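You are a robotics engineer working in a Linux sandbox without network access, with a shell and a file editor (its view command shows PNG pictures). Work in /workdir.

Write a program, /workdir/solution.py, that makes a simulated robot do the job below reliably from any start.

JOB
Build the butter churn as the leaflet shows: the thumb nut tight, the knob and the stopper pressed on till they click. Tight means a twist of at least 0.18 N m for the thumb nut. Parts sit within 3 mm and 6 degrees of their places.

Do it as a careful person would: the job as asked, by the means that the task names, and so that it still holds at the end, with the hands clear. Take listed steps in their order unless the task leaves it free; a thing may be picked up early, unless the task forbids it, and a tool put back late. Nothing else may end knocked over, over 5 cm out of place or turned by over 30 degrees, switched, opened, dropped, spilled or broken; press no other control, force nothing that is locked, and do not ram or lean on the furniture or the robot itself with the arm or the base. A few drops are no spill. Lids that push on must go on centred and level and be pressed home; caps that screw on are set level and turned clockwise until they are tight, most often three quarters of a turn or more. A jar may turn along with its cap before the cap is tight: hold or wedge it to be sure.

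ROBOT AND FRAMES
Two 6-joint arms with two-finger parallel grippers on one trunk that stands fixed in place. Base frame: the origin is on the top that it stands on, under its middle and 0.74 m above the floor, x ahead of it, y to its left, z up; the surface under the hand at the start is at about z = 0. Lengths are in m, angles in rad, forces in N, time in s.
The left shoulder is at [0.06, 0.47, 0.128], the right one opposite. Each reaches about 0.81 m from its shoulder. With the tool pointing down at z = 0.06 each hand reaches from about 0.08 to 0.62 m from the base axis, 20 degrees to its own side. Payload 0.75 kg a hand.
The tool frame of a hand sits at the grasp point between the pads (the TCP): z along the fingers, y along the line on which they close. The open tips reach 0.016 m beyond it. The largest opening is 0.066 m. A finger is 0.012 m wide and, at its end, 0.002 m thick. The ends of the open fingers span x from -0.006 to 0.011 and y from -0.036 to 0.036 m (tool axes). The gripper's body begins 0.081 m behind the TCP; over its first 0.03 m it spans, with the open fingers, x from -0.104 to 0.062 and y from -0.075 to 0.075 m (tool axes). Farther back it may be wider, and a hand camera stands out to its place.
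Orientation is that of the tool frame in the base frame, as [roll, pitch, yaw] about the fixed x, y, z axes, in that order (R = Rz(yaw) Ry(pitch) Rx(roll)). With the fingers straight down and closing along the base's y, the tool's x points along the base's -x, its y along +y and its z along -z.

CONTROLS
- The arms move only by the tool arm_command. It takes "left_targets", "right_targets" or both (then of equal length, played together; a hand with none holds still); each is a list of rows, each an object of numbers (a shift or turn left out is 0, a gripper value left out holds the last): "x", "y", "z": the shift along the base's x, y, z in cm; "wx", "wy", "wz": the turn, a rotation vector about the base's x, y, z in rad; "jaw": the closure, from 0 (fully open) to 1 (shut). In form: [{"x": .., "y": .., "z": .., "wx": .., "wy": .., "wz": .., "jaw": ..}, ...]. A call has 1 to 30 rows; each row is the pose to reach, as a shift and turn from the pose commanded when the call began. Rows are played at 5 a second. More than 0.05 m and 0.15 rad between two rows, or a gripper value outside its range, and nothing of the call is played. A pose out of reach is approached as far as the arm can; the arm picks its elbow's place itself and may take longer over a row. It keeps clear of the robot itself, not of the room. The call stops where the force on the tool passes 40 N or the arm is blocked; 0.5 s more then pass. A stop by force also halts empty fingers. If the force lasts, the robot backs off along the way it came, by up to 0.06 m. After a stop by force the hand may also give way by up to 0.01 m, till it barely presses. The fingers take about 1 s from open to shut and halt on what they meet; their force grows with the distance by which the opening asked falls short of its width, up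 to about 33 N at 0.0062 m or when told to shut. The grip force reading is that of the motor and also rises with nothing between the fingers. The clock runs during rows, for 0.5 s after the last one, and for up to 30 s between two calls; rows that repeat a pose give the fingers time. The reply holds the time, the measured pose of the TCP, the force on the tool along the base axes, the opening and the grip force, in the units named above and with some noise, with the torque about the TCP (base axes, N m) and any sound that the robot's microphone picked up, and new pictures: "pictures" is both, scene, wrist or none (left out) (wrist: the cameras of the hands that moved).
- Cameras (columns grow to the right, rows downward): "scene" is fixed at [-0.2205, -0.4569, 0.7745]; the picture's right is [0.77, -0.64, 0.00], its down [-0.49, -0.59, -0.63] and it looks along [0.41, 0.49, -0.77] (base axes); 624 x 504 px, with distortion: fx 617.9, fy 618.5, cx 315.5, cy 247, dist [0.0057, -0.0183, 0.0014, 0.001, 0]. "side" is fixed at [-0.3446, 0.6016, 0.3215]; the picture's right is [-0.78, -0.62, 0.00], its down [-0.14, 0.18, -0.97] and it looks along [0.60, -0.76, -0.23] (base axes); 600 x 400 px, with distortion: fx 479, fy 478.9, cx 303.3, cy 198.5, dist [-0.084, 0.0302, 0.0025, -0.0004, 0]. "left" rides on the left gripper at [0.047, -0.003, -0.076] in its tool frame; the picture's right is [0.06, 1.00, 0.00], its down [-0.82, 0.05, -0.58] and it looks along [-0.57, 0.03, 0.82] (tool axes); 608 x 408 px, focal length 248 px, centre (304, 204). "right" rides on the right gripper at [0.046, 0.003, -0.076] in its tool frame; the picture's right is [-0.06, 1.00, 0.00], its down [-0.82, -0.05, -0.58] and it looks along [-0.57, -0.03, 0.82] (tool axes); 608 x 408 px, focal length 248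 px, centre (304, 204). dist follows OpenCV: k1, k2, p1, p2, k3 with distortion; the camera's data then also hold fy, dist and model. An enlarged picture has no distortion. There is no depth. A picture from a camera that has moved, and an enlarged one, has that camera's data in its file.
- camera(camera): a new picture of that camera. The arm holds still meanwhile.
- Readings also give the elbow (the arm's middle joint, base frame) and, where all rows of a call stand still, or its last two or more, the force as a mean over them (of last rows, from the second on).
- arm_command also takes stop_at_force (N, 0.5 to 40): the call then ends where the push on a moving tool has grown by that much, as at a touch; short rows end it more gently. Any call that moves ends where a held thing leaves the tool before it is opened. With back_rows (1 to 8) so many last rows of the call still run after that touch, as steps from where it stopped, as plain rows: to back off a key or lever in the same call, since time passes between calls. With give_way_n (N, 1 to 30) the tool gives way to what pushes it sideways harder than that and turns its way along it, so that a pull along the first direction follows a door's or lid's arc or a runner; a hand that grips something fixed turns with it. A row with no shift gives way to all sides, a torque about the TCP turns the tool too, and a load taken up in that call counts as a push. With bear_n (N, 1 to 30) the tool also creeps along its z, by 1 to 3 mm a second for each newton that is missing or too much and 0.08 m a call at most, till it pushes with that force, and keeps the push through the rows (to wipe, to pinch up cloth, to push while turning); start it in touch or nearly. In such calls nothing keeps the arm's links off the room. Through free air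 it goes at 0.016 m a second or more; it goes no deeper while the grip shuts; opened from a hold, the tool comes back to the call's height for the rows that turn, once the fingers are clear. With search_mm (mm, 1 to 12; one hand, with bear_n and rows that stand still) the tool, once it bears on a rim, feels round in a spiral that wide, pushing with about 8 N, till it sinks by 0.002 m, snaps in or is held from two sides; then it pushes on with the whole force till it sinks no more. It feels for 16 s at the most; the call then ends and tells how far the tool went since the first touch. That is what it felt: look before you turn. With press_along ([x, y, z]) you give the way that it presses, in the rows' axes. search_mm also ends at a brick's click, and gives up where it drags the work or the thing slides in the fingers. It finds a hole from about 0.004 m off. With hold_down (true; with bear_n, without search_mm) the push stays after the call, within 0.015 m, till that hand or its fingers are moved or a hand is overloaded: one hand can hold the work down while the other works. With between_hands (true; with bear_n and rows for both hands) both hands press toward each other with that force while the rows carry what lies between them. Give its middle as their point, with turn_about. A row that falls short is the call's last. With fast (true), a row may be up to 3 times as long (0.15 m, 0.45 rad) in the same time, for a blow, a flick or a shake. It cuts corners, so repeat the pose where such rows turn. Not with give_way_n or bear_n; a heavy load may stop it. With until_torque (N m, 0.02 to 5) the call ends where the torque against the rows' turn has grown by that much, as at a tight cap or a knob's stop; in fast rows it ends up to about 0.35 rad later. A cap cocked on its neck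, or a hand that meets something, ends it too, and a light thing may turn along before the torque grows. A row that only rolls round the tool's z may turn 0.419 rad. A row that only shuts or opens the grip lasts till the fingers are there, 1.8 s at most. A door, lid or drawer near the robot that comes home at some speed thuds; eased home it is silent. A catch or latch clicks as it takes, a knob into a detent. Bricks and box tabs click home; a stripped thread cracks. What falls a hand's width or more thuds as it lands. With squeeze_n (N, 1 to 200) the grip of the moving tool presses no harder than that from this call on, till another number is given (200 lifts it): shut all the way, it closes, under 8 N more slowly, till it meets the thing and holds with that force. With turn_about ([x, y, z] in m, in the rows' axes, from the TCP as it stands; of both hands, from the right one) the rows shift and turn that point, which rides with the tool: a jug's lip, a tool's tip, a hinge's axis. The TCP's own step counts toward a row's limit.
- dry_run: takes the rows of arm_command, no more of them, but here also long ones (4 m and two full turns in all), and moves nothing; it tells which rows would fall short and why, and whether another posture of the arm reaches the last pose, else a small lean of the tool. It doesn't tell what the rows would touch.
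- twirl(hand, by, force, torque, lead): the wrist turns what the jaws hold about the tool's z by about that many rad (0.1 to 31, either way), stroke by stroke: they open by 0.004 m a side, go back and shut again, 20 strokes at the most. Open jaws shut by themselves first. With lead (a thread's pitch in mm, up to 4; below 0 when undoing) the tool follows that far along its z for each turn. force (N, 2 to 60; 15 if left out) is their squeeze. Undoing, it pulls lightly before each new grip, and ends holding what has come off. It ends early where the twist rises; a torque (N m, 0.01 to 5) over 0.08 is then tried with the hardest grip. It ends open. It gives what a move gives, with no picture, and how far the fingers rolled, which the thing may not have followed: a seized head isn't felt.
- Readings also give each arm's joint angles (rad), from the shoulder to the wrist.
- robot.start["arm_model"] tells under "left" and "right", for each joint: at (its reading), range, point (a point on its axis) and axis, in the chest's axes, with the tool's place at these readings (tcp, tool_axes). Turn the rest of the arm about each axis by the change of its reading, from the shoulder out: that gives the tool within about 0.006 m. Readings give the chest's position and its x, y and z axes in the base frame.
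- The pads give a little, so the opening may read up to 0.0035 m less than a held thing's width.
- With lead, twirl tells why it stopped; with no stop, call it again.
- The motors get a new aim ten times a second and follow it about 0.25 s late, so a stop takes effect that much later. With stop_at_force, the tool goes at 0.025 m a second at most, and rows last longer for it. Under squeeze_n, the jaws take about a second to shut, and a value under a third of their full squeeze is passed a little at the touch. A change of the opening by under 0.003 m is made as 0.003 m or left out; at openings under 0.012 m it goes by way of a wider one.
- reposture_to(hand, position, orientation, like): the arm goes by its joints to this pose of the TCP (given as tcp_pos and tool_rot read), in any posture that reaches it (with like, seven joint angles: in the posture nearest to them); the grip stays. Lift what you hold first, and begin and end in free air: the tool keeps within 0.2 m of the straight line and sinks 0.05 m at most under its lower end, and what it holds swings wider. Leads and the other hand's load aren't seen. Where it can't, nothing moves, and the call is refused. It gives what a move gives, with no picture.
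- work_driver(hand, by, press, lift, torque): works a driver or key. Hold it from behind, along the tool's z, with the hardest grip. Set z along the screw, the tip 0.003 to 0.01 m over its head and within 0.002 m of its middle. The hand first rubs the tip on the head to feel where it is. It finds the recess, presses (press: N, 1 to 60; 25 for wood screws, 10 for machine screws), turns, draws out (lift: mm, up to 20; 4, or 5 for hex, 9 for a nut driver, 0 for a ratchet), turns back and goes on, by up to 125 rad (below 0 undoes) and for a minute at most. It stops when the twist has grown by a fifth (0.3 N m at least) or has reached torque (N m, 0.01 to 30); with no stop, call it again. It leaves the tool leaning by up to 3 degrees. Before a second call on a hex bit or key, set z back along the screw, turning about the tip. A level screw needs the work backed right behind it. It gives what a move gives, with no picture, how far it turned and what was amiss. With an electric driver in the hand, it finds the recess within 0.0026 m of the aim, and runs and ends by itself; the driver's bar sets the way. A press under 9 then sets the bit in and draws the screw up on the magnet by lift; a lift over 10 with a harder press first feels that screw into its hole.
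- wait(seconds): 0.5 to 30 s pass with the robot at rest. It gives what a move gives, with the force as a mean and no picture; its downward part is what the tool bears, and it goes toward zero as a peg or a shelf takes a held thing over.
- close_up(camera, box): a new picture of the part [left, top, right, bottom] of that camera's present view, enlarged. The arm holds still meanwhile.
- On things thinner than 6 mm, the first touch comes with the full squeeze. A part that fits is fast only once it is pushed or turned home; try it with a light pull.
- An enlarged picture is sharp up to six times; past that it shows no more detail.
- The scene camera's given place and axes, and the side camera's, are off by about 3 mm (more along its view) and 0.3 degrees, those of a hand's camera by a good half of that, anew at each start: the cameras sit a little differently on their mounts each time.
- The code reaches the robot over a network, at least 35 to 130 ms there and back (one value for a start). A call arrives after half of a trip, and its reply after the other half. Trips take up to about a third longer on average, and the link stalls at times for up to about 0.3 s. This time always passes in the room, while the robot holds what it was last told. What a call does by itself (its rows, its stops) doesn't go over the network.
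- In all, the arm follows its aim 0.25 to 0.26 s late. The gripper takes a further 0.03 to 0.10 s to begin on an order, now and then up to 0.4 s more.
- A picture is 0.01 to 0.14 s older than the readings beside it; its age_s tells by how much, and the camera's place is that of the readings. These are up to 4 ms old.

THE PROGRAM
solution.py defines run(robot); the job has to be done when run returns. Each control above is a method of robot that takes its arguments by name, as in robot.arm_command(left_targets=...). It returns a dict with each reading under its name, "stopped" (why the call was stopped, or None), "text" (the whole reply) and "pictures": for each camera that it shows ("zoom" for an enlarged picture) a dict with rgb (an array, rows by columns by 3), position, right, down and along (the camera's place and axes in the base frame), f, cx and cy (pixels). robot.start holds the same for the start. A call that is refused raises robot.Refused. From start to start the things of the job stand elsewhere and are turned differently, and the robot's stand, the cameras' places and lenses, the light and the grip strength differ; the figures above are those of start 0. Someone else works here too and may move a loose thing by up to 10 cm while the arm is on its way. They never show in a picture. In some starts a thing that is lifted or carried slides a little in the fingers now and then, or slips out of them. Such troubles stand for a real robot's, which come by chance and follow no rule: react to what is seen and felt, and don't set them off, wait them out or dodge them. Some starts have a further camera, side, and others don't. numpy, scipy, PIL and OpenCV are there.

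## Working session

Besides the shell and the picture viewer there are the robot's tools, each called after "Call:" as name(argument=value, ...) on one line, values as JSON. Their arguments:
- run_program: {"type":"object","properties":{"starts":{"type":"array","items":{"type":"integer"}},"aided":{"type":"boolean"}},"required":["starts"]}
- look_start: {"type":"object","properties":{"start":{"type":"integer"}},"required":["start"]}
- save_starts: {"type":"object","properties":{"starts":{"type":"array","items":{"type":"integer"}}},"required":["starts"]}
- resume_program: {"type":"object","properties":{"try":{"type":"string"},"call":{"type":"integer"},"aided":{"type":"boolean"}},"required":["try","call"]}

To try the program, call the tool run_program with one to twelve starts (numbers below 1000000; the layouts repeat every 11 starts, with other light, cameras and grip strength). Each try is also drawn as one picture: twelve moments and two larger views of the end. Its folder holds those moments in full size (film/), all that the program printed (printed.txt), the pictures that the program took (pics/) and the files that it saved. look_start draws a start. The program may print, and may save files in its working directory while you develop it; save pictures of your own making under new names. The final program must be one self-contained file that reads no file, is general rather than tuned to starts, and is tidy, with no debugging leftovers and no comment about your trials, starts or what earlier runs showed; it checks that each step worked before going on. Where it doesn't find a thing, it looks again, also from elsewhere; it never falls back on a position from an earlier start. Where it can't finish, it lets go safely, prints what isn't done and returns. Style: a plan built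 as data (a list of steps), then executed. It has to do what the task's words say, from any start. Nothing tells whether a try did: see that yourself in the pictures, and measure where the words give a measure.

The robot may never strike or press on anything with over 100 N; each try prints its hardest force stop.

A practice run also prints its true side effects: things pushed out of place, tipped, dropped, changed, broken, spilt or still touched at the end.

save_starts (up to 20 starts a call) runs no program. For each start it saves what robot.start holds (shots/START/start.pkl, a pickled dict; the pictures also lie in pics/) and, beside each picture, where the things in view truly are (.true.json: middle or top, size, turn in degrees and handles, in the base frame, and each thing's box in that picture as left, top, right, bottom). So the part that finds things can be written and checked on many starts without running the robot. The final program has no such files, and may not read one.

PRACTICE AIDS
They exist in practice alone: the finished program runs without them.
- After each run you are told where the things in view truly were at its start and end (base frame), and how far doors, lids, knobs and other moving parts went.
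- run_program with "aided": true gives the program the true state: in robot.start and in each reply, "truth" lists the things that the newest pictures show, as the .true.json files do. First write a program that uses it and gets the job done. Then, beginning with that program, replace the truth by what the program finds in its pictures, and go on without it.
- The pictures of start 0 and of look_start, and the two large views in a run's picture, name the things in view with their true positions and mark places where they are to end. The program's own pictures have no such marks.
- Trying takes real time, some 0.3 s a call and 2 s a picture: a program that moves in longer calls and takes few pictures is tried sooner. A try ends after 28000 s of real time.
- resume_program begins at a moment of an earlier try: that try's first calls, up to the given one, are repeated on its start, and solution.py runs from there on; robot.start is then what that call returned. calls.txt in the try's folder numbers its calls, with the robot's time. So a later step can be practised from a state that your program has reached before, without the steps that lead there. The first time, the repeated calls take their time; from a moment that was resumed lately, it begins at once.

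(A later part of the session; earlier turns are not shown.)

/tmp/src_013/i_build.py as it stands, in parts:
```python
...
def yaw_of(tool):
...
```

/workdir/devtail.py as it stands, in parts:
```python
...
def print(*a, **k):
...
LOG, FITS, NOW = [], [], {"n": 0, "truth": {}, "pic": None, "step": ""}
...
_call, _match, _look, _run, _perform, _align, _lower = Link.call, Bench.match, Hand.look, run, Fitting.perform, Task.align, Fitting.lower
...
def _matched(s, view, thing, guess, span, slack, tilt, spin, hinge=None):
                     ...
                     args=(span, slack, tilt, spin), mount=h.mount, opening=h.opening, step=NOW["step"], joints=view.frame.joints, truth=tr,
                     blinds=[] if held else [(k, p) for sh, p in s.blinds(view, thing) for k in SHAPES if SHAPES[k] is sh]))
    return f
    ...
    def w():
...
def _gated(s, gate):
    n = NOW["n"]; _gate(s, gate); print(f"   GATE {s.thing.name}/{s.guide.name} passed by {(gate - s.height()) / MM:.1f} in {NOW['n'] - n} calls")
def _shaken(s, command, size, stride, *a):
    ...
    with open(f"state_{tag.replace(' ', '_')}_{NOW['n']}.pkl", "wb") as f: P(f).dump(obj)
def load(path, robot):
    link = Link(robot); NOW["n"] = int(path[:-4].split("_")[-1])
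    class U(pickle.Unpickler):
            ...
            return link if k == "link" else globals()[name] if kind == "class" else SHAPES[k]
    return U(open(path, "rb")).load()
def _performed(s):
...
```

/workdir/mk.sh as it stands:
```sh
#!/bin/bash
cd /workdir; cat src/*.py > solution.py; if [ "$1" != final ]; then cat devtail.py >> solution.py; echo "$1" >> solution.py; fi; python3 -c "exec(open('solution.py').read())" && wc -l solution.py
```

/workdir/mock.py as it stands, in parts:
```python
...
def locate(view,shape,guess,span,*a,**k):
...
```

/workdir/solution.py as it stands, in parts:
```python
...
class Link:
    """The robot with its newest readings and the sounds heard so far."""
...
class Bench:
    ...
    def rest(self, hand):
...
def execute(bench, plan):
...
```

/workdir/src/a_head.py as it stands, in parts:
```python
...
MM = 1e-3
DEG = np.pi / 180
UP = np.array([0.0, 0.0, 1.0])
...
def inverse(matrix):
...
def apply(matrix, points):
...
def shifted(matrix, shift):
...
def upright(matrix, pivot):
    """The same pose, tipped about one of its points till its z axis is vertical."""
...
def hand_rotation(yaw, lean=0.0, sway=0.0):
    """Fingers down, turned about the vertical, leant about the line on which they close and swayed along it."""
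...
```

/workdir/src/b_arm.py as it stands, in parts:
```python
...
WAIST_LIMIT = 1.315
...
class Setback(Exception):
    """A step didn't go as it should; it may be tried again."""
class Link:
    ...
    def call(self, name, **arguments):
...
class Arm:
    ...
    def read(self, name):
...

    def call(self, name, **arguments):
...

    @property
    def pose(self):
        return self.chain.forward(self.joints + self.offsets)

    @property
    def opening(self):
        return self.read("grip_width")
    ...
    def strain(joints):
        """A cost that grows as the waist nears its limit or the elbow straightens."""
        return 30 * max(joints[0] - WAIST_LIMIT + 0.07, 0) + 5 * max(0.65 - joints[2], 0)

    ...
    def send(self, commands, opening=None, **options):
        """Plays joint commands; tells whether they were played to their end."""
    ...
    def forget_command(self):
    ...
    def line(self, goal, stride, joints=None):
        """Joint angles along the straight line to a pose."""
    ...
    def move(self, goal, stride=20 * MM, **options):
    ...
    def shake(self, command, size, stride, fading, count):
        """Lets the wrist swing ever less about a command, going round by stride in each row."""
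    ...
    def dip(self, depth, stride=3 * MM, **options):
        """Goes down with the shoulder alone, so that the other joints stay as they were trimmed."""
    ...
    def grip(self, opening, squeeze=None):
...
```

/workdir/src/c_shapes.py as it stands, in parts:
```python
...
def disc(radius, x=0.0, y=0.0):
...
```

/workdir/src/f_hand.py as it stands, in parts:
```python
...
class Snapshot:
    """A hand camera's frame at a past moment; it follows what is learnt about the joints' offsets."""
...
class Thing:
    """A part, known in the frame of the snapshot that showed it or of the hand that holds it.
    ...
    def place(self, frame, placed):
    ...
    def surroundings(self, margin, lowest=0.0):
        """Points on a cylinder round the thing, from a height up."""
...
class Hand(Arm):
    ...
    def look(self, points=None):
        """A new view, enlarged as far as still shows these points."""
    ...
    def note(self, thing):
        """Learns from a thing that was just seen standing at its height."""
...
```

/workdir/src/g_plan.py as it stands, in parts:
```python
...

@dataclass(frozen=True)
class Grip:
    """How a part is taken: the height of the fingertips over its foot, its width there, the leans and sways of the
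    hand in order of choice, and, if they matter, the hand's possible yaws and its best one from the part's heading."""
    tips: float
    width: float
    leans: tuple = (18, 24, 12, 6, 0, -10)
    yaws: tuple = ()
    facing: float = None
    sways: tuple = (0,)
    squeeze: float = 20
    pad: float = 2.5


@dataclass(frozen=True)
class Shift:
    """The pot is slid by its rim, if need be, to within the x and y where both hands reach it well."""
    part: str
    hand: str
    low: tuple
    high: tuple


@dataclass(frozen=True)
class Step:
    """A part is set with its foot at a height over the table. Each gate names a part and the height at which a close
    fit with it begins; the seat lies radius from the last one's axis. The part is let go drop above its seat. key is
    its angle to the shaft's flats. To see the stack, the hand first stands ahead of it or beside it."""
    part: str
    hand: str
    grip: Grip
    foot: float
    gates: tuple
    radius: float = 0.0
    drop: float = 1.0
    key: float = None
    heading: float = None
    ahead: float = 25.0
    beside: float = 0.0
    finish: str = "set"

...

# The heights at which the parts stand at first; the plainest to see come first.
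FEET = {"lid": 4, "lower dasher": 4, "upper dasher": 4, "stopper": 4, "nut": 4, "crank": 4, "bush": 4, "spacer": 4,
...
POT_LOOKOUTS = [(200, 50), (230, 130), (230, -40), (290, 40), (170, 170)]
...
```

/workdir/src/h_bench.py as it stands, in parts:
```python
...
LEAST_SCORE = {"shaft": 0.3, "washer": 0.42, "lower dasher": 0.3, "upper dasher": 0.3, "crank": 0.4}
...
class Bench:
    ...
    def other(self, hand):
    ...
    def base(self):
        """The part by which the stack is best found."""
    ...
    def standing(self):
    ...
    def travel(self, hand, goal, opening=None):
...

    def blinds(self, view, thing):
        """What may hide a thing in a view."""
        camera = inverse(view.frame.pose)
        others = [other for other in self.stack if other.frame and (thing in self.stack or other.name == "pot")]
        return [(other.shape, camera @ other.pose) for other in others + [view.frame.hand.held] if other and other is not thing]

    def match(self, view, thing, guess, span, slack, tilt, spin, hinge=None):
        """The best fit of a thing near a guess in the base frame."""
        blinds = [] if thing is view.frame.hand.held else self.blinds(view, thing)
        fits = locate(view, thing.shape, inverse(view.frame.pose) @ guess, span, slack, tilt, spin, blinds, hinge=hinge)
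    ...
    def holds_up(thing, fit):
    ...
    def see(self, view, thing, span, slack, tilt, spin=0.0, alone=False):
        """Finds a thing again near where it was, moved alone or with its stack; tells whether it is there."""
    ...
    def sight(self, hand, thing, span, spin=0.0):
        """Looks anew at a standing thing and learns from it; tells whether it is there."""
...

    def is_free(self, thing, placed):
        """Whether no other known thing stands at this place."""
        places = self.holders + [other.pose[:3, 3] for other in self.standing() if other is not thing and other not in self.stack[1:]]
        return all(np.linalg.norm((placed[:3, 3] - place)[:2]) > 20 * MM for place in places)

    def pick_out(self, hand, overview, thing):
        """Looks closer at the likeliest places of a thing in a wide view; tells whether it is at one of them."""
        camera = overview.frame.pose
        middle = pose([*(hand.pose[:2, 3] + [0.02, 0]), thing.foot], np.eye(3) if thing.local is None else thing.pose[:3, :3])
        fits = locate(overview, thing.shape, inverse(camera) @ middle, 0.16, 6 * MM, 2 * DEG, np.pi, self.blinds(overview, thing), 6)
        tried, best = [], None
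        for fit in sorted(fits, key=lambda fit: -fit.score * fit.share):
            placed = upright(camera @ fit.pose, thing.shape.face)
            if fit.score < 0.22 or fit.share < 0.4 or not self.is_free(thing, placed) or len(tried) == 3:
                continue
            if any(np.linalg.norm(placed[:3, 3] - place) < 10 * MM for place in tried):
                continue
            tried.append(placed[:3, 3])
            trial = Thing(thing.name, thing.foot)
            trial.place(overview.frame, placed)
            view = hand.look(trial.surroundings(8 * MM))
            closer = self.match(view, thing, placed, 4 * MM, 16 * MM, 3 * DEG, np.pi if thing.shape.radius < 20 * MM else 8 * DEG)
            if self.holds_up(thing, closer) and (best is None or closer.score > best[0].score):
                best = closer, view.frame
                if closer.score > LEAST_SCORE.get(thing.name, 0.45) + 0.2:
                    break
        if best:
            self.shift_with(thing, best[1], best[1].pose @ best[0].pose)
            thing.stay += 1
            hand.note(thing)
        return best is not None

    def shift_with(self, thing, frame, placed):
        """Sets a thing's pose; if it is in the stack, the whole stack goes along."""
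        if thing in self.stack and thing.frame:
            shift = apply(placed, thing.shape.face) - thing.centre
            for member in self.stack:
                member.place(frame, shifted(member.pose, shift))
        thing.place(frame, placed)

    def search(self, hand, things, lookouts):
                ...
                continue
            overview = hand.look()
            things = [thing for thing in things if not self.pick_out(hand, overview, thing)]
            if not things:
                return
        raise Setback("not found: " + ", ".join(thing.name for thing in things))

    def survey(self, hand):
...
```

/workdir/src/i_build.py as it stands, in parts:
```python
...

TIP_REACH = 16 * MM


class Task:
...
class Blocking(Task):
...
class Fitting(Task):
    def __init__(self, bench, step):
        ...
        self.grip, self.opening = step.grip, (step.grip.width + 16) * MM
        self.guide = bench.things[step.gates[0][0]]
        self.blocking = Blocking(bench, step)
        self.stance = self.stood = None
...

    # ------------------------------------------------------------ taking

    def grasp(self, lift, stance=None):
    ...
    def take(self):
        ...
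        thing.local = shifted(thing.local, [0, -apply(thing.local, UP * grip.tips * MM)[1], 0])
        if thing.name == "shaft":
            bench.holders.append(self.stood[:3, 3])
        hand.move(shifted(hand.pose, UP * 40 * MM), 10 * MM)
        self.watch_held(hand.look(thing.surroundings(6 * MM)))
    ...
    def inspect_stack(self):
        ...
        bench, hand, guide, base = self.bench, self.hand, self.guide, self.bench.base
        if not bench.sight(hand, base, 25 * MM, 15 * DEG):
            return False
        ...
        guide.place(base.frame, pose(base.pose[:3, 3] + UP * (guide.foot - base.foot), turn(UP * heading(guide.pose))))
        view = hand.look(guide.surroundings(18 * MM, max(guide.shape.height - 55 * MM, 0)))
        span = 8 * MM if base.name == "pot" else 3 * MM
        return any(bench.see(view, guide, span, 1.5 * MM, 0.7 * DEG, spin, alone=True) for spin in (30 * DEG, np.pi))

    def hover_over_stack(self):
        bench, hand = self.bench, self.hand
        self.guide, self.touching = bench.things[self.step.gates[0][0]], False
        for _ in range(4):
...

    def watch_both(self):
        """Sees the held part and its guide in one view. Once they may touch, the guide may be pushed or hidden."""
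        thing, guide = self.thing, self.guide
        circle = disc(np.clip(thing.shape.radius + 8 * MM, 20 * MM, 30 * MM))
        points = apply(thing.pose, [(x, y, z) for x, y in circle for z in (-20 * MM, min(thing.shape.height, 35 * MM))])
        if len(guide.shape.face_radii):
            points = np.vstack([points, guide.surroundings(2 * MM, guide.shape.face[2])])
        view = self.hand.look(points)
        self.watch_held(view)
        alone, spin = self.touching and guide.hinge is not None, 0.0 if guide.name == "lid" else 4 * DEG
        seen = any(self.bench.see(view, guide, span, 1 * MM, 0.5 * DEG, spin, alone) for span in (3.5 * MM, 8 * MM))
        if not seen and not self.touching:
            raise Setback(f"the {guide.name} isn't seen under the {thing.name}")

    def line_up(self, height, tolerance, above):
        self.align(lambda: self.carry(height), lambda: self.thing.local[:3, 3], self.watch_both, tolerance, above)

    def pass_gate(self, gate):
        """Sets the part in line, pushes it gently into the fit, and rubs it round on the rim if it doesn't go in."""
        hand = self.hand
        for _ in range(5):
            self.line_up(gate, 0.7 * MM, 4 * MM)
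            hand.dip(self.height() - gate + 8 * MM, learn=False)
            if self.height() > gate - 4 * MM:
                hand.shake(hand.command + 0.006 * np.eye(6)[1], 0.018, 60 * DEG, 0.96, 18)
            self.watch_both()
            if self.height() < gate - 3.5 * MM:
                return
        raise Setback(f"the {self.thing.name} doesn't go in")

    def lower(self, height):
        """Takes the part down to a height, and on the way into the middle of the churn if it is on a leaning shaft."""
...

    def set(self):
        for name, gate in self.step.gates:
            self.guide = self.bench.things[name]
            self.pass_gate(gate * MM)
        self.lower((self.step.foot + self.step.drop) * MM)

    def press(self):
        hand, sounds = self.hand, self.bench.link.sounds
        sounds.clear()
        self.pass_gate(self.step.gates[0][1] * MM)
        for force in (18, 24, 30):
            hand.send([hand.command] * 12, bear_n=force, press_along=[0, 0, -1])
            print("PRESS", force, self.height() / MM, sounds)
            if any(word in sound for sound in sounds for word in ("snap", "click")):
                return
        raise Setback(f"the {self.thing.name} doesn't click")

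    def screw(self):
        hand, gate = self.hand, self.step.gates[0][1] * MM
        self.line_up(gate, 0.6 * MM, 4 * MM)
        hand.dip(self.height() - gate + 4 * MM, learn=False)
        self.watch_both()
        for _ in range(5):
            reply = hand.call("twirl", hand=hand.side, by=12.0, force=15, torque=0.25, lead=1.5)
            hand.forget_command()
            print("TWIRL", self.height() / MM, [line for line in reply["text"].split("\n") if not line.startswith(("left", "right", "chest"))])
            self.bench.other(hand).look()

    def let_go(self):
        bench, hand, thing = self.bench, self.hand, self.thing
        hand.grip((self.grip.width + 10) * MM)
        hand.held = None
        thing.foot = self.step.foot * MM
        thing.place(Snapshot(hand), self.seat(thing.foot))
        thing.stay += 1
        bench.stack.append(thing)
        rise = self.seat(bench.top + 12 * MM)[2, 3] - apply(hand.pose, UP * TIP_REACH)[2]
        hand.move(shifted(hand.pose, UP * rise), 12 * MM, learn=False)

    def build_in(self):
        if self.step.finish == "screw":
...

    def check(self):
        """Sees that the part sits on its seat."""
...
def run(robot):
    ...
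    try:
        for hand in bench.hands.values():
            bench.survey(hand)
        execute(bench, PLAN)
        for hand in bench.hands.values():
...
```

View /workdir/v/a.png

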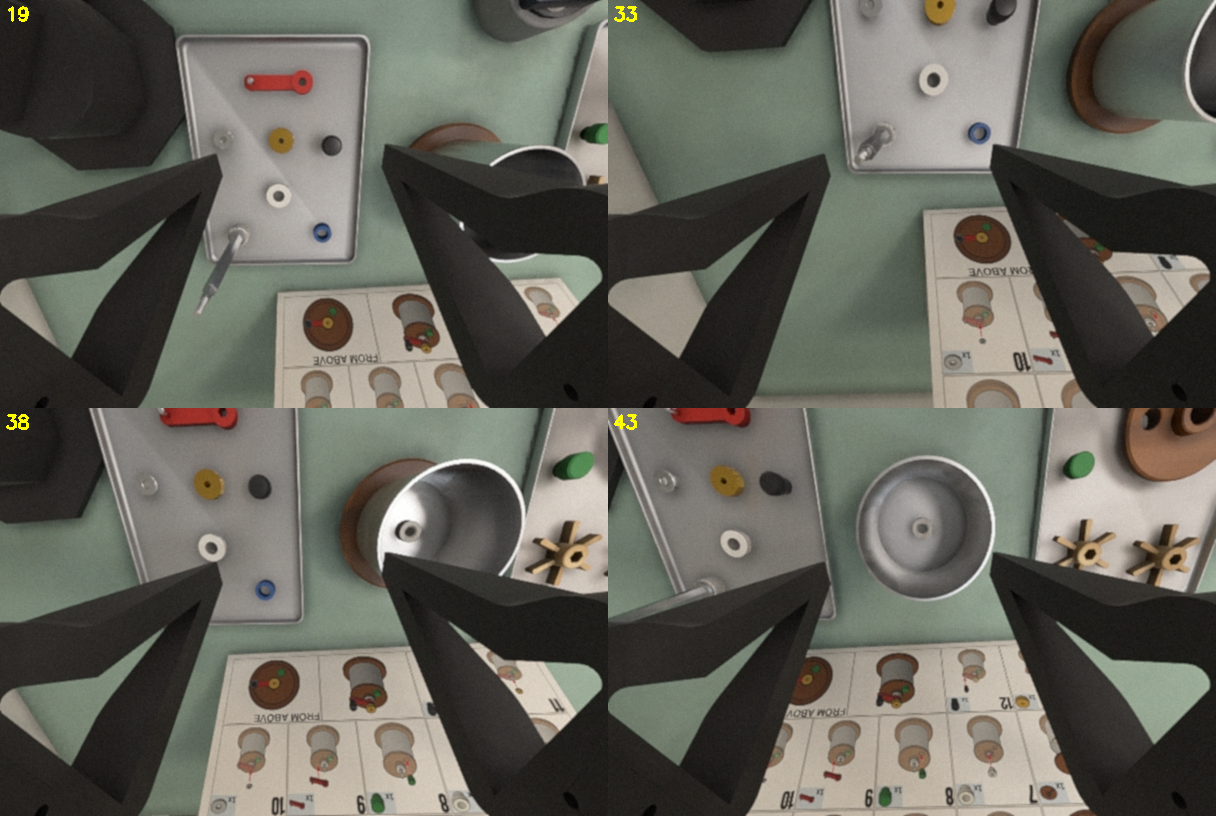

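```bash
cd /workdir && cp -r src /tmp/src_016
python3 - <<'E'
import re
def sub(f,a,b,n=1):
    s=open(f).read(); assert s.count(a)>=1,(f,a); open(f,'w').write(s.replace(a,b) if n==0 else s.replace(a,b,n))
g='src/g_plan.py'
s=open(g).read()
a=s.index('@dataclass(frozen=True)\nclass Step'); b=s.index('# The heights at which')
s=s[:a]+'''@dataclass(frozen=True)
class Gate:
    """A close fit: the part that sets its place, the height at which it begins, how well a part has to be centred on
    it, and the landmark by which it is followed, if the held part hides the guide."""
    guide: str
    height: float
    tolerance: float = 0.8
    landmark: str = None


@dataclass(frozen=True)
class Step:
    """A part goes through its gates to a seat with its foot at a height over the table, radius from the guide's axis.
    It is let go drop above that. key is its angle to the shaft's flats, heading the way it had best point.
    To see the stack, the hand first stands ahead of it or beside it."""
    part: str
    hand: str
    grip: Grip
    foot: float
    gates: tuple
    radius: float = 0.0
    drop: float = 1.0
    key: float = None
    heading: float = None
    ahead: float = 25.0
    beside: float = 0.0
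    finish: str = "set"


ACROSS_FLATS = tuple(range(30, 360, 60))
DASHER = Grip(15.5, 26.2, yaws=ACROSS_FLATS)
CRANK = Grip(4, 24, (18, 24, 12), (-20, -10, 0, 10, 20), 5, (0, 5, 9, -5, -9))
SHOULDER = Gate("shaft", 145)
STUD = Gate("shaft", 174, 0.6, "lid")
PLAN = [
    Shift("pot", "right", (193, -66), (232, -5)),
    Step("shaft", "right", Grip(100, 12, (0, 5, 10), ACROSS_FLATS, squeeze=33), 20, (Gate("pot", 37),), drop=0, ahead=0),
    Step("lower dasher", "left", DASHER, 42.5, (SHOULDER,), drop=35, key=0, ahead=45),
    Step("spacer", "right", Grip(4, 24), 66.5, (SHOULDER,), drop=22),
    Step("upper dasher", "left", DASHER, 80.5, (SHOULDER,), drop=3, key=0, ahead=45),
    Step("lid", "left", Grip(19.5, 34, (20, 25, 15), tuple(range(0, 360, 10)), 50), 107.5,
         (Gate("shaft", 145, 1.5), Gate("pot", 115.6, 1.0, "shaft")), heading=25, ahead=0, beside=125),
    Step("bush", "right", Grip(13, 30), 123.7, (SHOULDER, Gate("lid", 135.5))),
    Step("stopper", "left", Grip(14, 24), 114.5, (Gate("lid", 124.5),), radius=34.6, drop=2, finish="press"),
    Step("crank", "right", CRANK, 145, (Gate("shaft", 156),), key=30),
    Step("washer", "right", Grip(-2, 22), 157, (STUD,), drop=8),
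    Step("nut", "right", Grip(5.5, 28.8, (0,), pad=0.5), 160, (STUD,), finish="screw"),
    Step("knob", "right", Grip(14, 23), 155, (Gate("crank", 168.5),), radius=55, drop=4, finish="press"),
]

'''+s[b:]
open(g,'w').write(s)

sub('src/b_arm.py','''        """A cost that grows as the waist nears its limit or the elbow straightens."""
        return 30 * max(joints[0] - WAIST_LIMIT + 0.07, 0) + 5 * max(0.65 - joints[2], 0)''','''        """A cost that grows as the waist or the wrist nears its limit or the elbow straightens."""
        return 30 * max(joints[0] - WAIST_LIMIT + 0.07, 0) + 5 * max(0.65 - joints[2], 0) + 10 * max(abs(joints[5]) - 2.7, 0)''')

h='src/h_bench.py'
s=open(h).read()
a=s.index('    def is_free'); b=s.index('    def shift_with')
s=s[:a]+'''    def is_free(self, thing, placed):
        """Whether a thing could stand at this place, where no other known one does."""
        taken = [(place, 20 * MM) for place in self.holders]
        taken += [(other.pose[:3, 3], max(20 * MM, 0.7 * other.shape.outline[:, 0].max())) for other in self.standing() if other is not thing]
        return thing in self.stack or all(np.linalg.norm((placed[:3, 3] - place)[:2]) > reach for place, reach in taken)

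    def likely_places(self, views, thing):
        """The poses at which a thing may stand in these (view, middle, span), the likeliest first."""
        found = []
        for view, middle, span in views:
            camera = view.frame.pose
            guess = inverse(camera) @ pose([*middle, thing.foot])
            for fit in locate(view, thing.shape, guess, span, 6 * MM, 2 * DEG, np.pi, self.blinds(view, thing, False), int(span / 0.025)):
                placed = upright(camera @ fit.pose, thing.shape.face)
                if fit.score > 0.22 and fit.share > 0.4 and self.is_free(thing, placed):
                    found.append((fit.score * fit.share, placed))
        places = []
        for _, placed in sorted(found, key=lambda pair: -pair[0]):
            if all(np.linalg.norm((placed - other)[:3, 3]) > 10 * MM for other in places):
                places.append(placed)
        return places

    def pick_out(self, hand, views, thing):
        """Looks closer at the likeliest places of a thing in wide views; tells whether it is at one of them."""
        best = None
        for placed in self.likely_places(views, thing)[:3]:
            trial = Thing(thing.name, thing.foot)
            trial.place(Snapshot(hand), placed)
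            view = hand.look(trial.surroundings(8 * MM))
            spin = np.pi if thing.shape.radius < 20 * MM else 8 * DEG
            closer = self.match(view, thing, placed, 4 * MM, 16 * MM, 3 * DEG, spin, known=False)
            if self.holds_up(thing, closer) and (best is None or closer.score > best[0].score):
                best = closer, view.frame
                if closer.score > LEAST_SCORE.get(thing.name, 0.45) + 0.1:
                    break
        if best:
            self.shift_with(thing, best[1], best[1].pose @ best[0].pose)
            thing.stay += 1
            hand.note(thing)
        return best is not None

'''+s[b:]
s=s.replace('''            overview = hand.look()
            things = [thing for thing in things if not self.pick_out(hand, overview, thing)]
            if not things:
                return
''','''            middle = hand.pose[:2, 3] + [0.02, 0]
            views = [(hand.look(), middle, 0.16)]
            things = [thing for thing in things if not self.pick_out(hand, views, thing)]
            if any(thing.shape.radius < 20 * MM for thing in things):
                tiles = [middle + 0.1 * np.array(step) for step in itertools.product((-1, 0, 1), repeat=2)]
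                views = [(hand.look(np.c_[disc(0.07, *tile), np.full(24, 0.015)]), tile, 0.055) for tile in tiles]
                things = [thing for thing in things if thing.shape.radius > 20 * MM or not self.pick_out(hand, views, thing)]
            if not things:
                return
''')
s=s.replace('''    def blinds(self, view, thing):
        """What may hide a thing in a view."""
        camera = inverse(view.frame.pose)
        others = [other for other in self.stack if other.frame and (thing in self.stack or other.name == "pot")]
''','''    def blinds(self, view, thing, known=True):
        """What may hide a thing in a view, if its place is known or not."""
        camera = inverse(view.frame.pose)
        others = [other for other in self.stack if other.frame and (known if thing in self.stack else other.name == "pot")]
''')
s=s.replace('''spin, hinge=None):
        """The best fit of a thing near a guess in the base frame."""
        blinds = [] if thing is view.frame.hand.held else self.blinds(view, thing)''','''spin, hinge=None, known=True):
        """The best fit of a thing near a guess in the base frame."""
        blinds = [] if thing is view.frame.hand.held else self.blinds(view, thing, known)''')
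open(h,'w').write(s)
sub('devtail.py','spin, hinge=None):\n    f = _match(s, view, thing, guess, span, slack, tilt, spin, hinge);','spin, hinge=None, known=True):\n    f = _match(s, view, thing, guess, span, slack, tilt, spin, hinge, known);')
sub('devtail.py','s.blinds(view, thing) for k','s.blinds(view, thing, known) for k')
sub('devtail.py','passed by {(gate - s.height()) / MM:.1f}','passed by {gate.height - s.height() / MM:.1f}')

i='src/i_build.py'
s=open(i).read()
s=s.replace('''        self.guide = bench.things[step.gates[0][0]]
        self.blocking''','''        self.gate = step.gates[0]
        self.blocking''')
s=s.replace('''    # ------------------------------------------------------------ taking
''','''    @property
    def guide(self):
        return self.bench.things[self.gate.guide]

    # ------------------------------------------------------------ taking
''')
s=s.replace('self.guide, self.touching = bench.things[self.step.gates[0][0]], False','self.gate, self.touching = self.step.gates[0], False')
s=s.replace('''        if not bench.sight(hand, base, 25 * MM, 15 * DEG):''','''        if not bench.sight(hand, base, 25 * MM, 0.0 if bench.things["stopper"] in bench.stack else 15 * DEG):''')
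s=s.replace('''        view = hand.look(guide.surroundings(18 * MM, max(guide.shape.height - 55 * MM, 0)))
        span = 8 * MM if base.name == "pot" else 3 * MM
''','''        lowest = max(guide.shape.height - (55 if base.name == "pot" else 30) * MM, 0)
        view = hand.look(guide.surroundings(18 * MM if base.name == "pot" else 8 * MM, lowest))
        span = 8 * MM if base.name == "pot" else 3 * MM
''')
a=s.index('    def watch_both'); b=s.index('    def lower(self')
s=s[:a]+'''    def watch_both(self):
        """Sees the held part and the gate's landmark in one view. Once they may touch, that may be pushed or hidden."""
        thing, landmark = self.thing, self.bench.things[self.gate.landmark or self.gate.guide]
        circle = disc(np.clip(thing.shape.radius + 8 * MM, 20 * MM, 30 * MM))
        points = apply(thing.pose, [(x, y, z) for x, y in circle for z in (-20 * MM, min(thing.shape.height, 35 * MM))])
        if len(landmark.shape.face_radii):
            points = np.vstack([points, landmark.surroundings(2 * MM, landmark.shape.face[2])])
        view = self.hand.look(points)
        self.watch_held(view)
        alone, spin = self.touching and landmark.hinge is not None, 0.0 if landmark.name == "lid" else 4 * DEG
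        seen = any(self.bench.see(view, landmark, span, 1 * MM, 0.5 * DEG, spin, alone) for span in (3.5 * MM, 8 * MM))
        if not seen and not self.touching:
            raise Setback(f"the {landmark.name} isn't seen under the {thing.name}")

    def line_up(self, height, tolerance, above):
        self.align(lambda: self.carry(height), lambda: self.thing.local[:3, 3], self.watch_both, tolerance, above)

    def pass_gate(self, gate):
        """Sets the part in line, pushes it gently into the fit, and rubs it round on the rim if it doesn't go in."""
        hand, height, self.gate = self.hand, gate.height * MM, gate
        for rub in (0.018, 0.024, 0.03, 0.036):
            self.line_up(height, gate.tolerance * MM, 4 * MM)
            hand.dip(self.height() - height + 8 * MM, learn=False)
            if self.height() > height - 4 * MM:
                hand.shake(hand.command + 0.006 * np.eye(6)[1], rub, 60 * DEG, 0.96, 18)
            self.watch_both()
            if self.height() < height - 3.5 * MM:
                return
        raise Setback(f"the {self.thing.name} doesn't go in")

'''+s[b:]
a=s.index('    def set(self)'); b=s.index('    def check(self)')
s=s[:a]+'''    def set(self):
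        for gate in self.step.gates:
            self.pass_gate(gate)
        self.lower((self.step.foot + self.step.drop) * MM)
        self.let_go()

    def fingertips_on(self, stance, lift):
        rotation = hand_rotation(*stance)
        return pose(apply(self.thing.pose, UP * (self.thing.shape.height + lift)) - rotation @ LOWEST_TIP, rotation)

    def press(self):
        """Sets the part into its fit and presses it home with the shut fingers."""
        bench, hand, thing, sounds = self.bench, self.hand, self.thing, self.bench.link.sounds
        self.pass_gate(self.gate)
        proud = self.height() - self.step.foot * MM
        self.let_go()
        self.check()
        options = []
        for stance in itertools.product(yaw_of(hand.pose) + np.array([0, -20, 20, -40, 40]) * DEG, np.array([6, 12, 18, 24]) * DEG):
            options.append((5 * stance[1] + abs(stance[0] - yaw_of(hand.pose)), stance, [self.fingertips_on(stance, lift) for lift in (35 * MM, 0)]))
        stance = self.choose(options, [thing, self.guide], 0.0)
        bench.travel(hand, self.fingertips_on(stance, 35 * MM), 0.0)
        hand.grip(0, 33)
        self.align(lambda: self.fingertips_on(stance, 7 * MM), lambda: LOWEST_TIP, lambda: None, 1 * MM)
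        hand.look(thing.surroundings(20 * MM))
        hand.dip(7 * MM, learn=False)
        sounds.clear()
        for force in (10, 14, 18, 21, 24, 27, 30):
            hand.send([hand.command] * 10, bear_n=force, press_along=[0, 0, -1])
            print("PRESS", force, np.round((apply(hand.pose, LOWEST_TIP) - apply(thing.pose, UP * thing.shape.height)) / MM, 1), hand.read("contact_force"), sounds, np.round(np.array(stance) / DEG), round(proud / MM, 1))
            if any(word in sound for sound in sounds for word in ("snap", "click")):
                break
        hand.look(thing.surroundings(20 * MM))
        self.bench.link.call("camera", camera="scene")
        hand.move(shifted(hand.pose, UP * 45 * MM), 12 * MM, learn=False)
        hand.grip(45 * MM)

    def screw(self):
        hand, height = self.hand, self.gate.height * MM
        self.line_up(height, self.gate.tolerance * MM, 4 * MM)
        hand.dip(self.height() - height + 8 * MM, learn=False)
        self.watch_both()
        print("TWIRL from", self.height() / MM)
        self.bench.link.call("camera", camera="scene")
        for _ in range(8):
            reply = hand.call("twirl", hand=hand.side, by=9.0, force=15, torque=0.25, lead=1.25)
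            hand.forget_command()
            print("TWIRL", self.height() / MM, [line for line in reply["text"].split("\\n") if not line.startswith(("left", "right", "chest"))])
            self.bench.other(hand).look(self.thing.surroundings(30 * MM))
            if "tight" in reply["text"] or "torque" in str(reply["stopped"]):
                break
        self.bench.link.call("camera", camera="scene")
        self.let_go()

    def let_go(self):
        bench, hand, thing = self.bench, self.hand, self.thing
        hand.grip((self.grip.width + 10) * MM)
        hand.held = None
        thing.foot = self.step.foot * MM
        thing.place(Snapshot(hand), self.seat(thing.foot))
        thing.stay += 1
        bench.stack.append(thing)
        bench.things["shaft"].hinge = None if bench.things["bush"] in bench.stack else UP * 9 * MM
        rise = self.seat(bench.top + 12 * MM)[2, 3] - apply(hand.pose, UP * TIP_REACH)[2]
        hand.move(shifted(hand.pose, UP * rise), 12 * MM, learn=False)

    def build_in(self):
        if self.step.finish == "screw":
            self.blocking.begin()
        self.hover_over_stack()
        self.line_up(self.bench.top + 7 * MM, 1.5 * MM, 0.0)
        self.touching = True
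        getattr(self, self.step.finish)()
        self.blocking.end()

'''+s[b:]
s=s.replace('''        if thing.name == "shaft":
            thing.hinge = UP * 9 * MM
        if not bench.see(view, thing, 6 * MM, 6 * MM, 2 * DEG, 10 * DEG, alone=True):''','''        if not bench.see(view, thing, 6 * MM, 6 * MM, 3 * DEG, 10 * DEG, alone=True):''')
s=s.replace('TIP_REACH = 16 * MM\n','TIP_REACH = 16 * MM\nLOWEST_TIP = np.array([0, 0, TIP_REACH])\n')
s=s.replace('''        for hand in bench.hands.values():
            bench.survey(hand)
''','''        bench.survey(bench.hands["left"])
        bench.search(bench.hands["right"], bench.stack, POT_LOOKOUTS)
        bench.survey(bench.hands["right"])
''')
open(i,'w').write(s)
E
cat mock.py | head -70
```

```text
import sys,glob,pickle,json,time,traceback
for f in sorted(glob.glob('src/*.py')): exec(compile(open(f).read(),f,'exec'))
np.set_printoptions(suppress=True,linewidth=200,precision=3)
NAMES={'churn pot':'pot','churn shaft':'shaft','wooden dasher':'dasher','blue spacer':'spacer','churn lid':'lid','white bush':'bush','red crank':'crank','steel washer':'washer','green stopper':'stopper','thumb nut':'nut','black knob':'knob'}
def true_pose(t):
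    n=NAMES[t['name']]; T=pose([*t['centre'][:2],t['foot_top_z'][0]],turn(UP*t['yaw']*DEG))
    if n=='crank': T=T@pose([-0.027,0,0])
    if n in('dasher','shaft'): T=T@pose(rotation=turn(UP*30*DEG))
    return T
class Mock:
    class Refused(Exception): pass
    def __init__(s,st):
        s.start=pickle.load(open(f'shots/{st}/start.pkl','rb')); s.r=dict(s.start); s.W=[]; s.held={}; s.n=0
        for f in glob.glob(f'shots/{st}/pics/*.true.json'):
            d=json.load(open(f))
            for t in (d if isinstance(d,list) else d['things']):
                if t['name'] in NAMES and not any(np.allclose(true_pose(t),w[1],atol=.003) for w in s.W): s.W.append([NAMES[t['name']],true_pose(t)])
        s.ch={k:Chain(s.start,k) for k in('left','right')}; s.q={k:np.array(s.start[k+'_joint angles'])[JOINTS] for k in s.ch}
        s.m={k:inverse(s.ch[k].forward(s.q[k]))@View(s.start['pictures'][k]).given for k in s.ch}
    def reply(s): return dict(s.r,stopped=None,text='',heard='snap',pictures={})
    def arm_command(s,left_targets=None,right_targets=None,**kw):
        s.n+=1
        for k,rows in(('left',left_targets),('right',right_targets)):
            if not rows: continue
            assert len(rows)<=30; O=s.ch[k].forward(s.q[k]); P=O
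            for r in rows:
                T=pose(O[:3,3]+np.array([r['x'],r['y'],r['z']])/100,turn([r['wx'],r['wy'],r['wz']])@O[:3,:3])
                if np.linalg.norm(T[:3,3]-P[:3,3])>.05 or np.linalg.norm(turn_vector(T[:3,:3]@P[:3,:3].T))>.15: raise s.Refused('long row')
                P=T; s.q[k]=s.ch[k].solve(T,s.q[k]); s.r['clock']+=.2
                if k in s.held: s.held[k][0][1]=T@s.held[k][1]
            if 'jaw' in r:
                if r['jaw']==1:
                    w=min(s.W,key=lambda w:np.linalg.norm(apply(w[1],SHAPES[w[0]].face)-T[:3,3]))
                    g=[p.grip for p in PLAN if p.part.endswith(w[0]) and w[0]!='pot']
                    if g and np.linalg.norm(w[1][:2,3]-T[:2,3])<.02: s.held[k]=(w,inverse(T)@w[1]); s.r[k+'_grip_width']=g[0].width*MM
                    else:
                        s.r[k+'_grip_width']=0.0
                        if w[0]=='pot': s.held[k]=(w,inverse(T)@w[1]); print('drag yaw',round(yaw_of(T)/DEG),end=' ')
                else:
                    s.r[k+'_grip_width']=(1-r['jaw'])*WIDEST
                    if k in s.held:
                        w=s.held.pop(k)[0]; w[1]=w[1] if w[0]=='pot' else TASK.seat(TASK.step.foot*MM)
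            s.r[k+'_tcp_pos']=T[:3,3]; s.r[k+'_tool_rot']=Rotation.from_matrix(T[:3,:3]).as_euler('xyz'); s.r[k+'_joint angles']=np.insert(s.q[k],2,0)
        s.r['clock']+=.5; return s.reply()
    def dry_run(s,**kw): return dict(text='every row is in reach')
    def twirl(s,**kw): s.r['tw']=1; return s.reply()
    def wait(s,**kw): return s.reply()
    def camera(s,camera,box=None):
        s.pics+=1; C=s.ch[camera].forward(s.q[camera])@s.m[camera]
        if box: assert 0<=box[0]<box[2]<=608 and 0<=box[1]<box[3]<=408,box
        p=dict(s.start['pictures'][camera],position=C[:3,3],right=C[:3,0],down=C[:3,1],along=C[:3,2]); p['rgb']=p['rgb'][::8,::8]
        return dict(pictures={camera:p,'zoom':p},text='')
    close_up=camera; pics=0
def locate(view,shape,guess,span,*a,**k):
    cam=view.frame.pose; out=[Fit(inverse(cam)@T,.8,200,1) for n,T in M.W if SHAPES[n] is shape]
    out=[f for f in out if np.linalg.norm(apply(f.pose,shape.face)-apply(guess,shape.face))<span*1.4+.004]
    return out
HALF_DEADBAND*=1e-3
Arm.learn_band=lambda *a:None
_p=Fitting.perform
def perf(s):
    global TASK; TASK=s; _p(s); print(f'{s.thing.name[:7]} {s.g0/DEG:.0f}/{s.stance[1]/DEG:.0f}/{s.stance[2]/DEG:.0f}>{yaw_of(s.hand.pose)/DEG:.0f}'+(f' h{heading(s.thing.pose)/DEG:.0f}' if s.thing.name in('lid','crank') else ''),end='|')
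Fitting.perform=perf
_t=Fitting.take
def tk(s): _t(s); s.g0=yaw_of(s.hand.pose)
Fitting.take=tk
_print=print
def print(*a,**k):
    if not str(a[0])[:5] in('CHECK','PRESS','TWIRL'): _print(*a,**k)
for st in map(int,sys.argv[1:]):
```

```bash
cd /workdir && python3 - <<'E'
s=open('mock.py').read()
s=s.replace("if g and np.linalg.norm(w[1][:2,3]-T[:2,3])<.02:","if g and w[1][2,3]<.016 and np.linalg.norm(w[1][:2,3]-T[:2,3])<.02:")
s=s.replace("        s.pics+=1; C=","        if camera=='scene': return {}\n        s.pics+=1; C=")
open('mock.py','w').write(s)
s=open('devtail.py').read()
s=s.replace('''def load(path, robot):
    link = Link(robot); NOW["n"] = int(path[:-4].split("_")[-1])''','''def resume(robot, states, last=None):
    import base64, io
    n, part, data = min(states, key=lambda e: np.abs(np.array(e[0]) - np.r_[robot.start["left_tcp_pos"], robot.start["right_tcp_pos"]]).sum())[1:]
    bench = load(io.BytesIO(base64.b64decode(data)), robot, n); names = [p.part for p in PLAN]
    for t in bench.stack[1:]:
        foot = PLAN[names.index(t.name)].foot * MM; t.place(t.frame, shifted(t.pose, UP * (foot - t.foot))); t.foot = foot
    if bench.things["bush"] in bench.stack: bench.things["shaft"].hinge = None
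    execute(bench, PLAN[names.index(part):last and names.index(last) + 1])
    for hand in bench.hands.values(): bench.rest(hand)
def load(file, robot, n):
    link = Link(robot); NOW["n"] = n''').replace('U(open(path, "rb"))','U(file)')
open('devtail.py','w').write(s)
open('res.py','w').write('''# res.py [last=part] run:start:part ...  -> builds solution.py that resumes at any of these
import sys,glob,pickle,base64,subprocess,json
S=[];last=None
for a in sys.argv[1:]:
    if a.startswith('last='): last=a[5:].replace('_',' '); continue
    run,st,part=a.split(':'); d=glob.glob(f'/workdir/runs/{int(run):03d}_start{st}')[0]
    f=sorted(glob.glob(f'{d}/state_{part}_*.pkl'))[0]; n=int(f[:-4].split('_')[-1])
    r=[e for e in pickle.load(open(d+'/log.pkl','rb'))['log'] if e['n']==n][0]['r']
    S.append((list(map(float,[*r['left_tcp_pos'],*r['right_tcp_pos']])),n,part.replace('_',' '),base64.b64encode(open(f,'rb').read()).decode())); print(d.split('/')[-1],'call',n,'t',r['clock'])
subprocess.run(['./mk.sh',''],cwd='/workdir'); open('/workdir/solution.py','a').write(f'RESUME = lambda robot: resume(robot, {S!r}, {last!r})\\n')
''')
E
python3 mock.py 3 9 7; python3 res.py 16:9:stopper 16:3:washer 16:5:washer 16:1:washer; grep -n -B1 -A1 "^ *315\b" runs/016_start9/calls.txt | cut -c1-150; head -3 runs/016_start9/calls.txt | cut -c1-200
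```

```text
3 12: drag yaw 90 shaft 25/0/0>-0|lower d 29/18/0>60|spacer -60/18/0>5|upper d 29/18/0>60|lid -41/20/0>80 h30|bush 0/18/0>5|stopper 0/18/0>31|crank -75/18/9>-40 h-60|washer 0/18/0>5|nut 40/0/0>-0|knob -0/18/0>5|clock 350 pics 148 cpu 9
9 12: shaft -28/0/0>0|lower d 28/18/0>60|spacer -60/18/0>-2|upper d -32/18/0>60|lid -42/20/0>80 h30|bush 0/18/0>-2|stopper 0/18/0>32|crank -68/18/9>-40 h-60|washer 0/18/0>-2|nut -40/0/0>3|knob -20/18/0>-7|clock 341 pics 146 cpu 9
7 12: shaft 27/0/0>0|lower d 30/18/0>60|spacer -60/18/0>3|upper d 30/12/0>60|lid -40/20/0>80 h30|bush 0/18/0>3|stopper 0/18/0>45|crank -73/18/5>-40 h-60|washer 0/18/0>3|nut -40/0/0>-7|knob -20/18/0>-2|clock 334 pics 145 cpu 9
1706 solution.py
016_start9 call 315 t 380.3
016_start3 call 412 t 508.1
016_start5 call 421 t 527.9
016_start1 call 427 t 518.9
314-314 379.1 s close_up
315:315 380.3 s wait
316-316 380.4 s dry_run
1 0.1 s dry_run
2 2.3 s arm_command
3 2.4 s dry_run
```

Call:
resume_program(try="016_start9", call=315, aided=true)

```text
start 9: the program ran to its end; ended at 776 s after 293 calls; force stops 0; side effects: none; picture: runs/017_start9/film.png
truly, at the start (base frame, m): churn pot middle [0.198, -0.051, 0.058], turned -91.0 degrees; churn shaft middle [0.263, -0.306, 0.081], turned -88.0 degrees; wooden dasher middle [0.256, 0.233, 0.016], turned -92.0 degrees; blue spacer middle [0.26, -0.196, 0.011], turned -88.0 degrees; wooden dasher middle [0.24, 0.137, 0.016], turned -92.0 degrees; churn lid middle [0.118, 0.215, 0.018], turned -92.0 degrees; white bush middle [0.206, -0.252, 0.014], turned -88.0 degrees; red crank middle [0.079, -0.252, 0.016], turned -88.0 degrees; steel washer middle [0.141, -0.316, 0.016], turned -88.0 degrees; green stopper middle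 [0.149, 0.117, 0.016], turned -92.0 degrees; thumb nut middle [0.141, -0.249, 0.012], turned -88.0 degrees; black knob middle [0.145, -0.192, 0.021], turned -88.0 degrees; napkin middle [0.315, 0.443, 0.02], its own corners [[0.324, 0.457, 0.001], [0.218, 0.387, 0.003], [0.215, 0.483, 0.008], [0.319, 0.418, 0.054]], 19% lying open; shaft tray middle [0.171, -0.253, 0.011], turned -88.0 degrees; churn leaflet middle [0.484, -0.052, 0.133], turned -95.0 degrees; spice box middle [0.306, 0.397, -0.165], turned -90.0 degrees
truly, at the end (base frame, m): churn pot middle [0.198, -0.051, 0.058], turned -91.0 degrees; churn shaft middle [0.198, -0.052, 0.097], turned -65.0 degrees; wooden dasher middle [0.197, -0.051, 0.055], turned -66.0 degrees; wooden dasher middle [0.197, -0.051, 0.093], turned -65.0 degrees; churn lid middle [0.197, -0.051, 0.122], turned 20.0 degrees; white bush middle [0.197, -0.051, 0.134], turned -86.0 degrees; red crank middle [0.209, -0.076, 0.156], turned -65.0 degrees; steel washer middle [0.198, -0.051, 0.162], turned -90.0 degrees; green stopper middle [0.23, -0.039, 0.126], turned -40.0 degrees; thumb nut middle [0.198, -0.052, 0.173], turned -84.0 degrees; black knob middle [0.222, -0.105, 0.166], turned -79.0 degrees; shaft tray middle [0.171, -0.253, 0.011], turned -88.0 degrees; dasher tray middle [0.172, 0.188, 0.007], turned -92.0 degrees; napkin middle [0.315, 0.443, 0.02], its own corners [[0.324, 0.457, 0.001], [0.218, 0.387, 0.003], [0.215, 0.483, 0.008], [0.319, 0.418, 0.054]], 19% lying open; churn leaflet middle [0.484, -0.052, 0.133], turned -95.0 degrees; spice box middle [0.306, 0.397, -0.165], turned -90.0 degrees
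the knob isn't seen on its seat
```

```bash
ls /workdir/runs | tail -3
```

```text
016_start7
016_start9
017_start9
```

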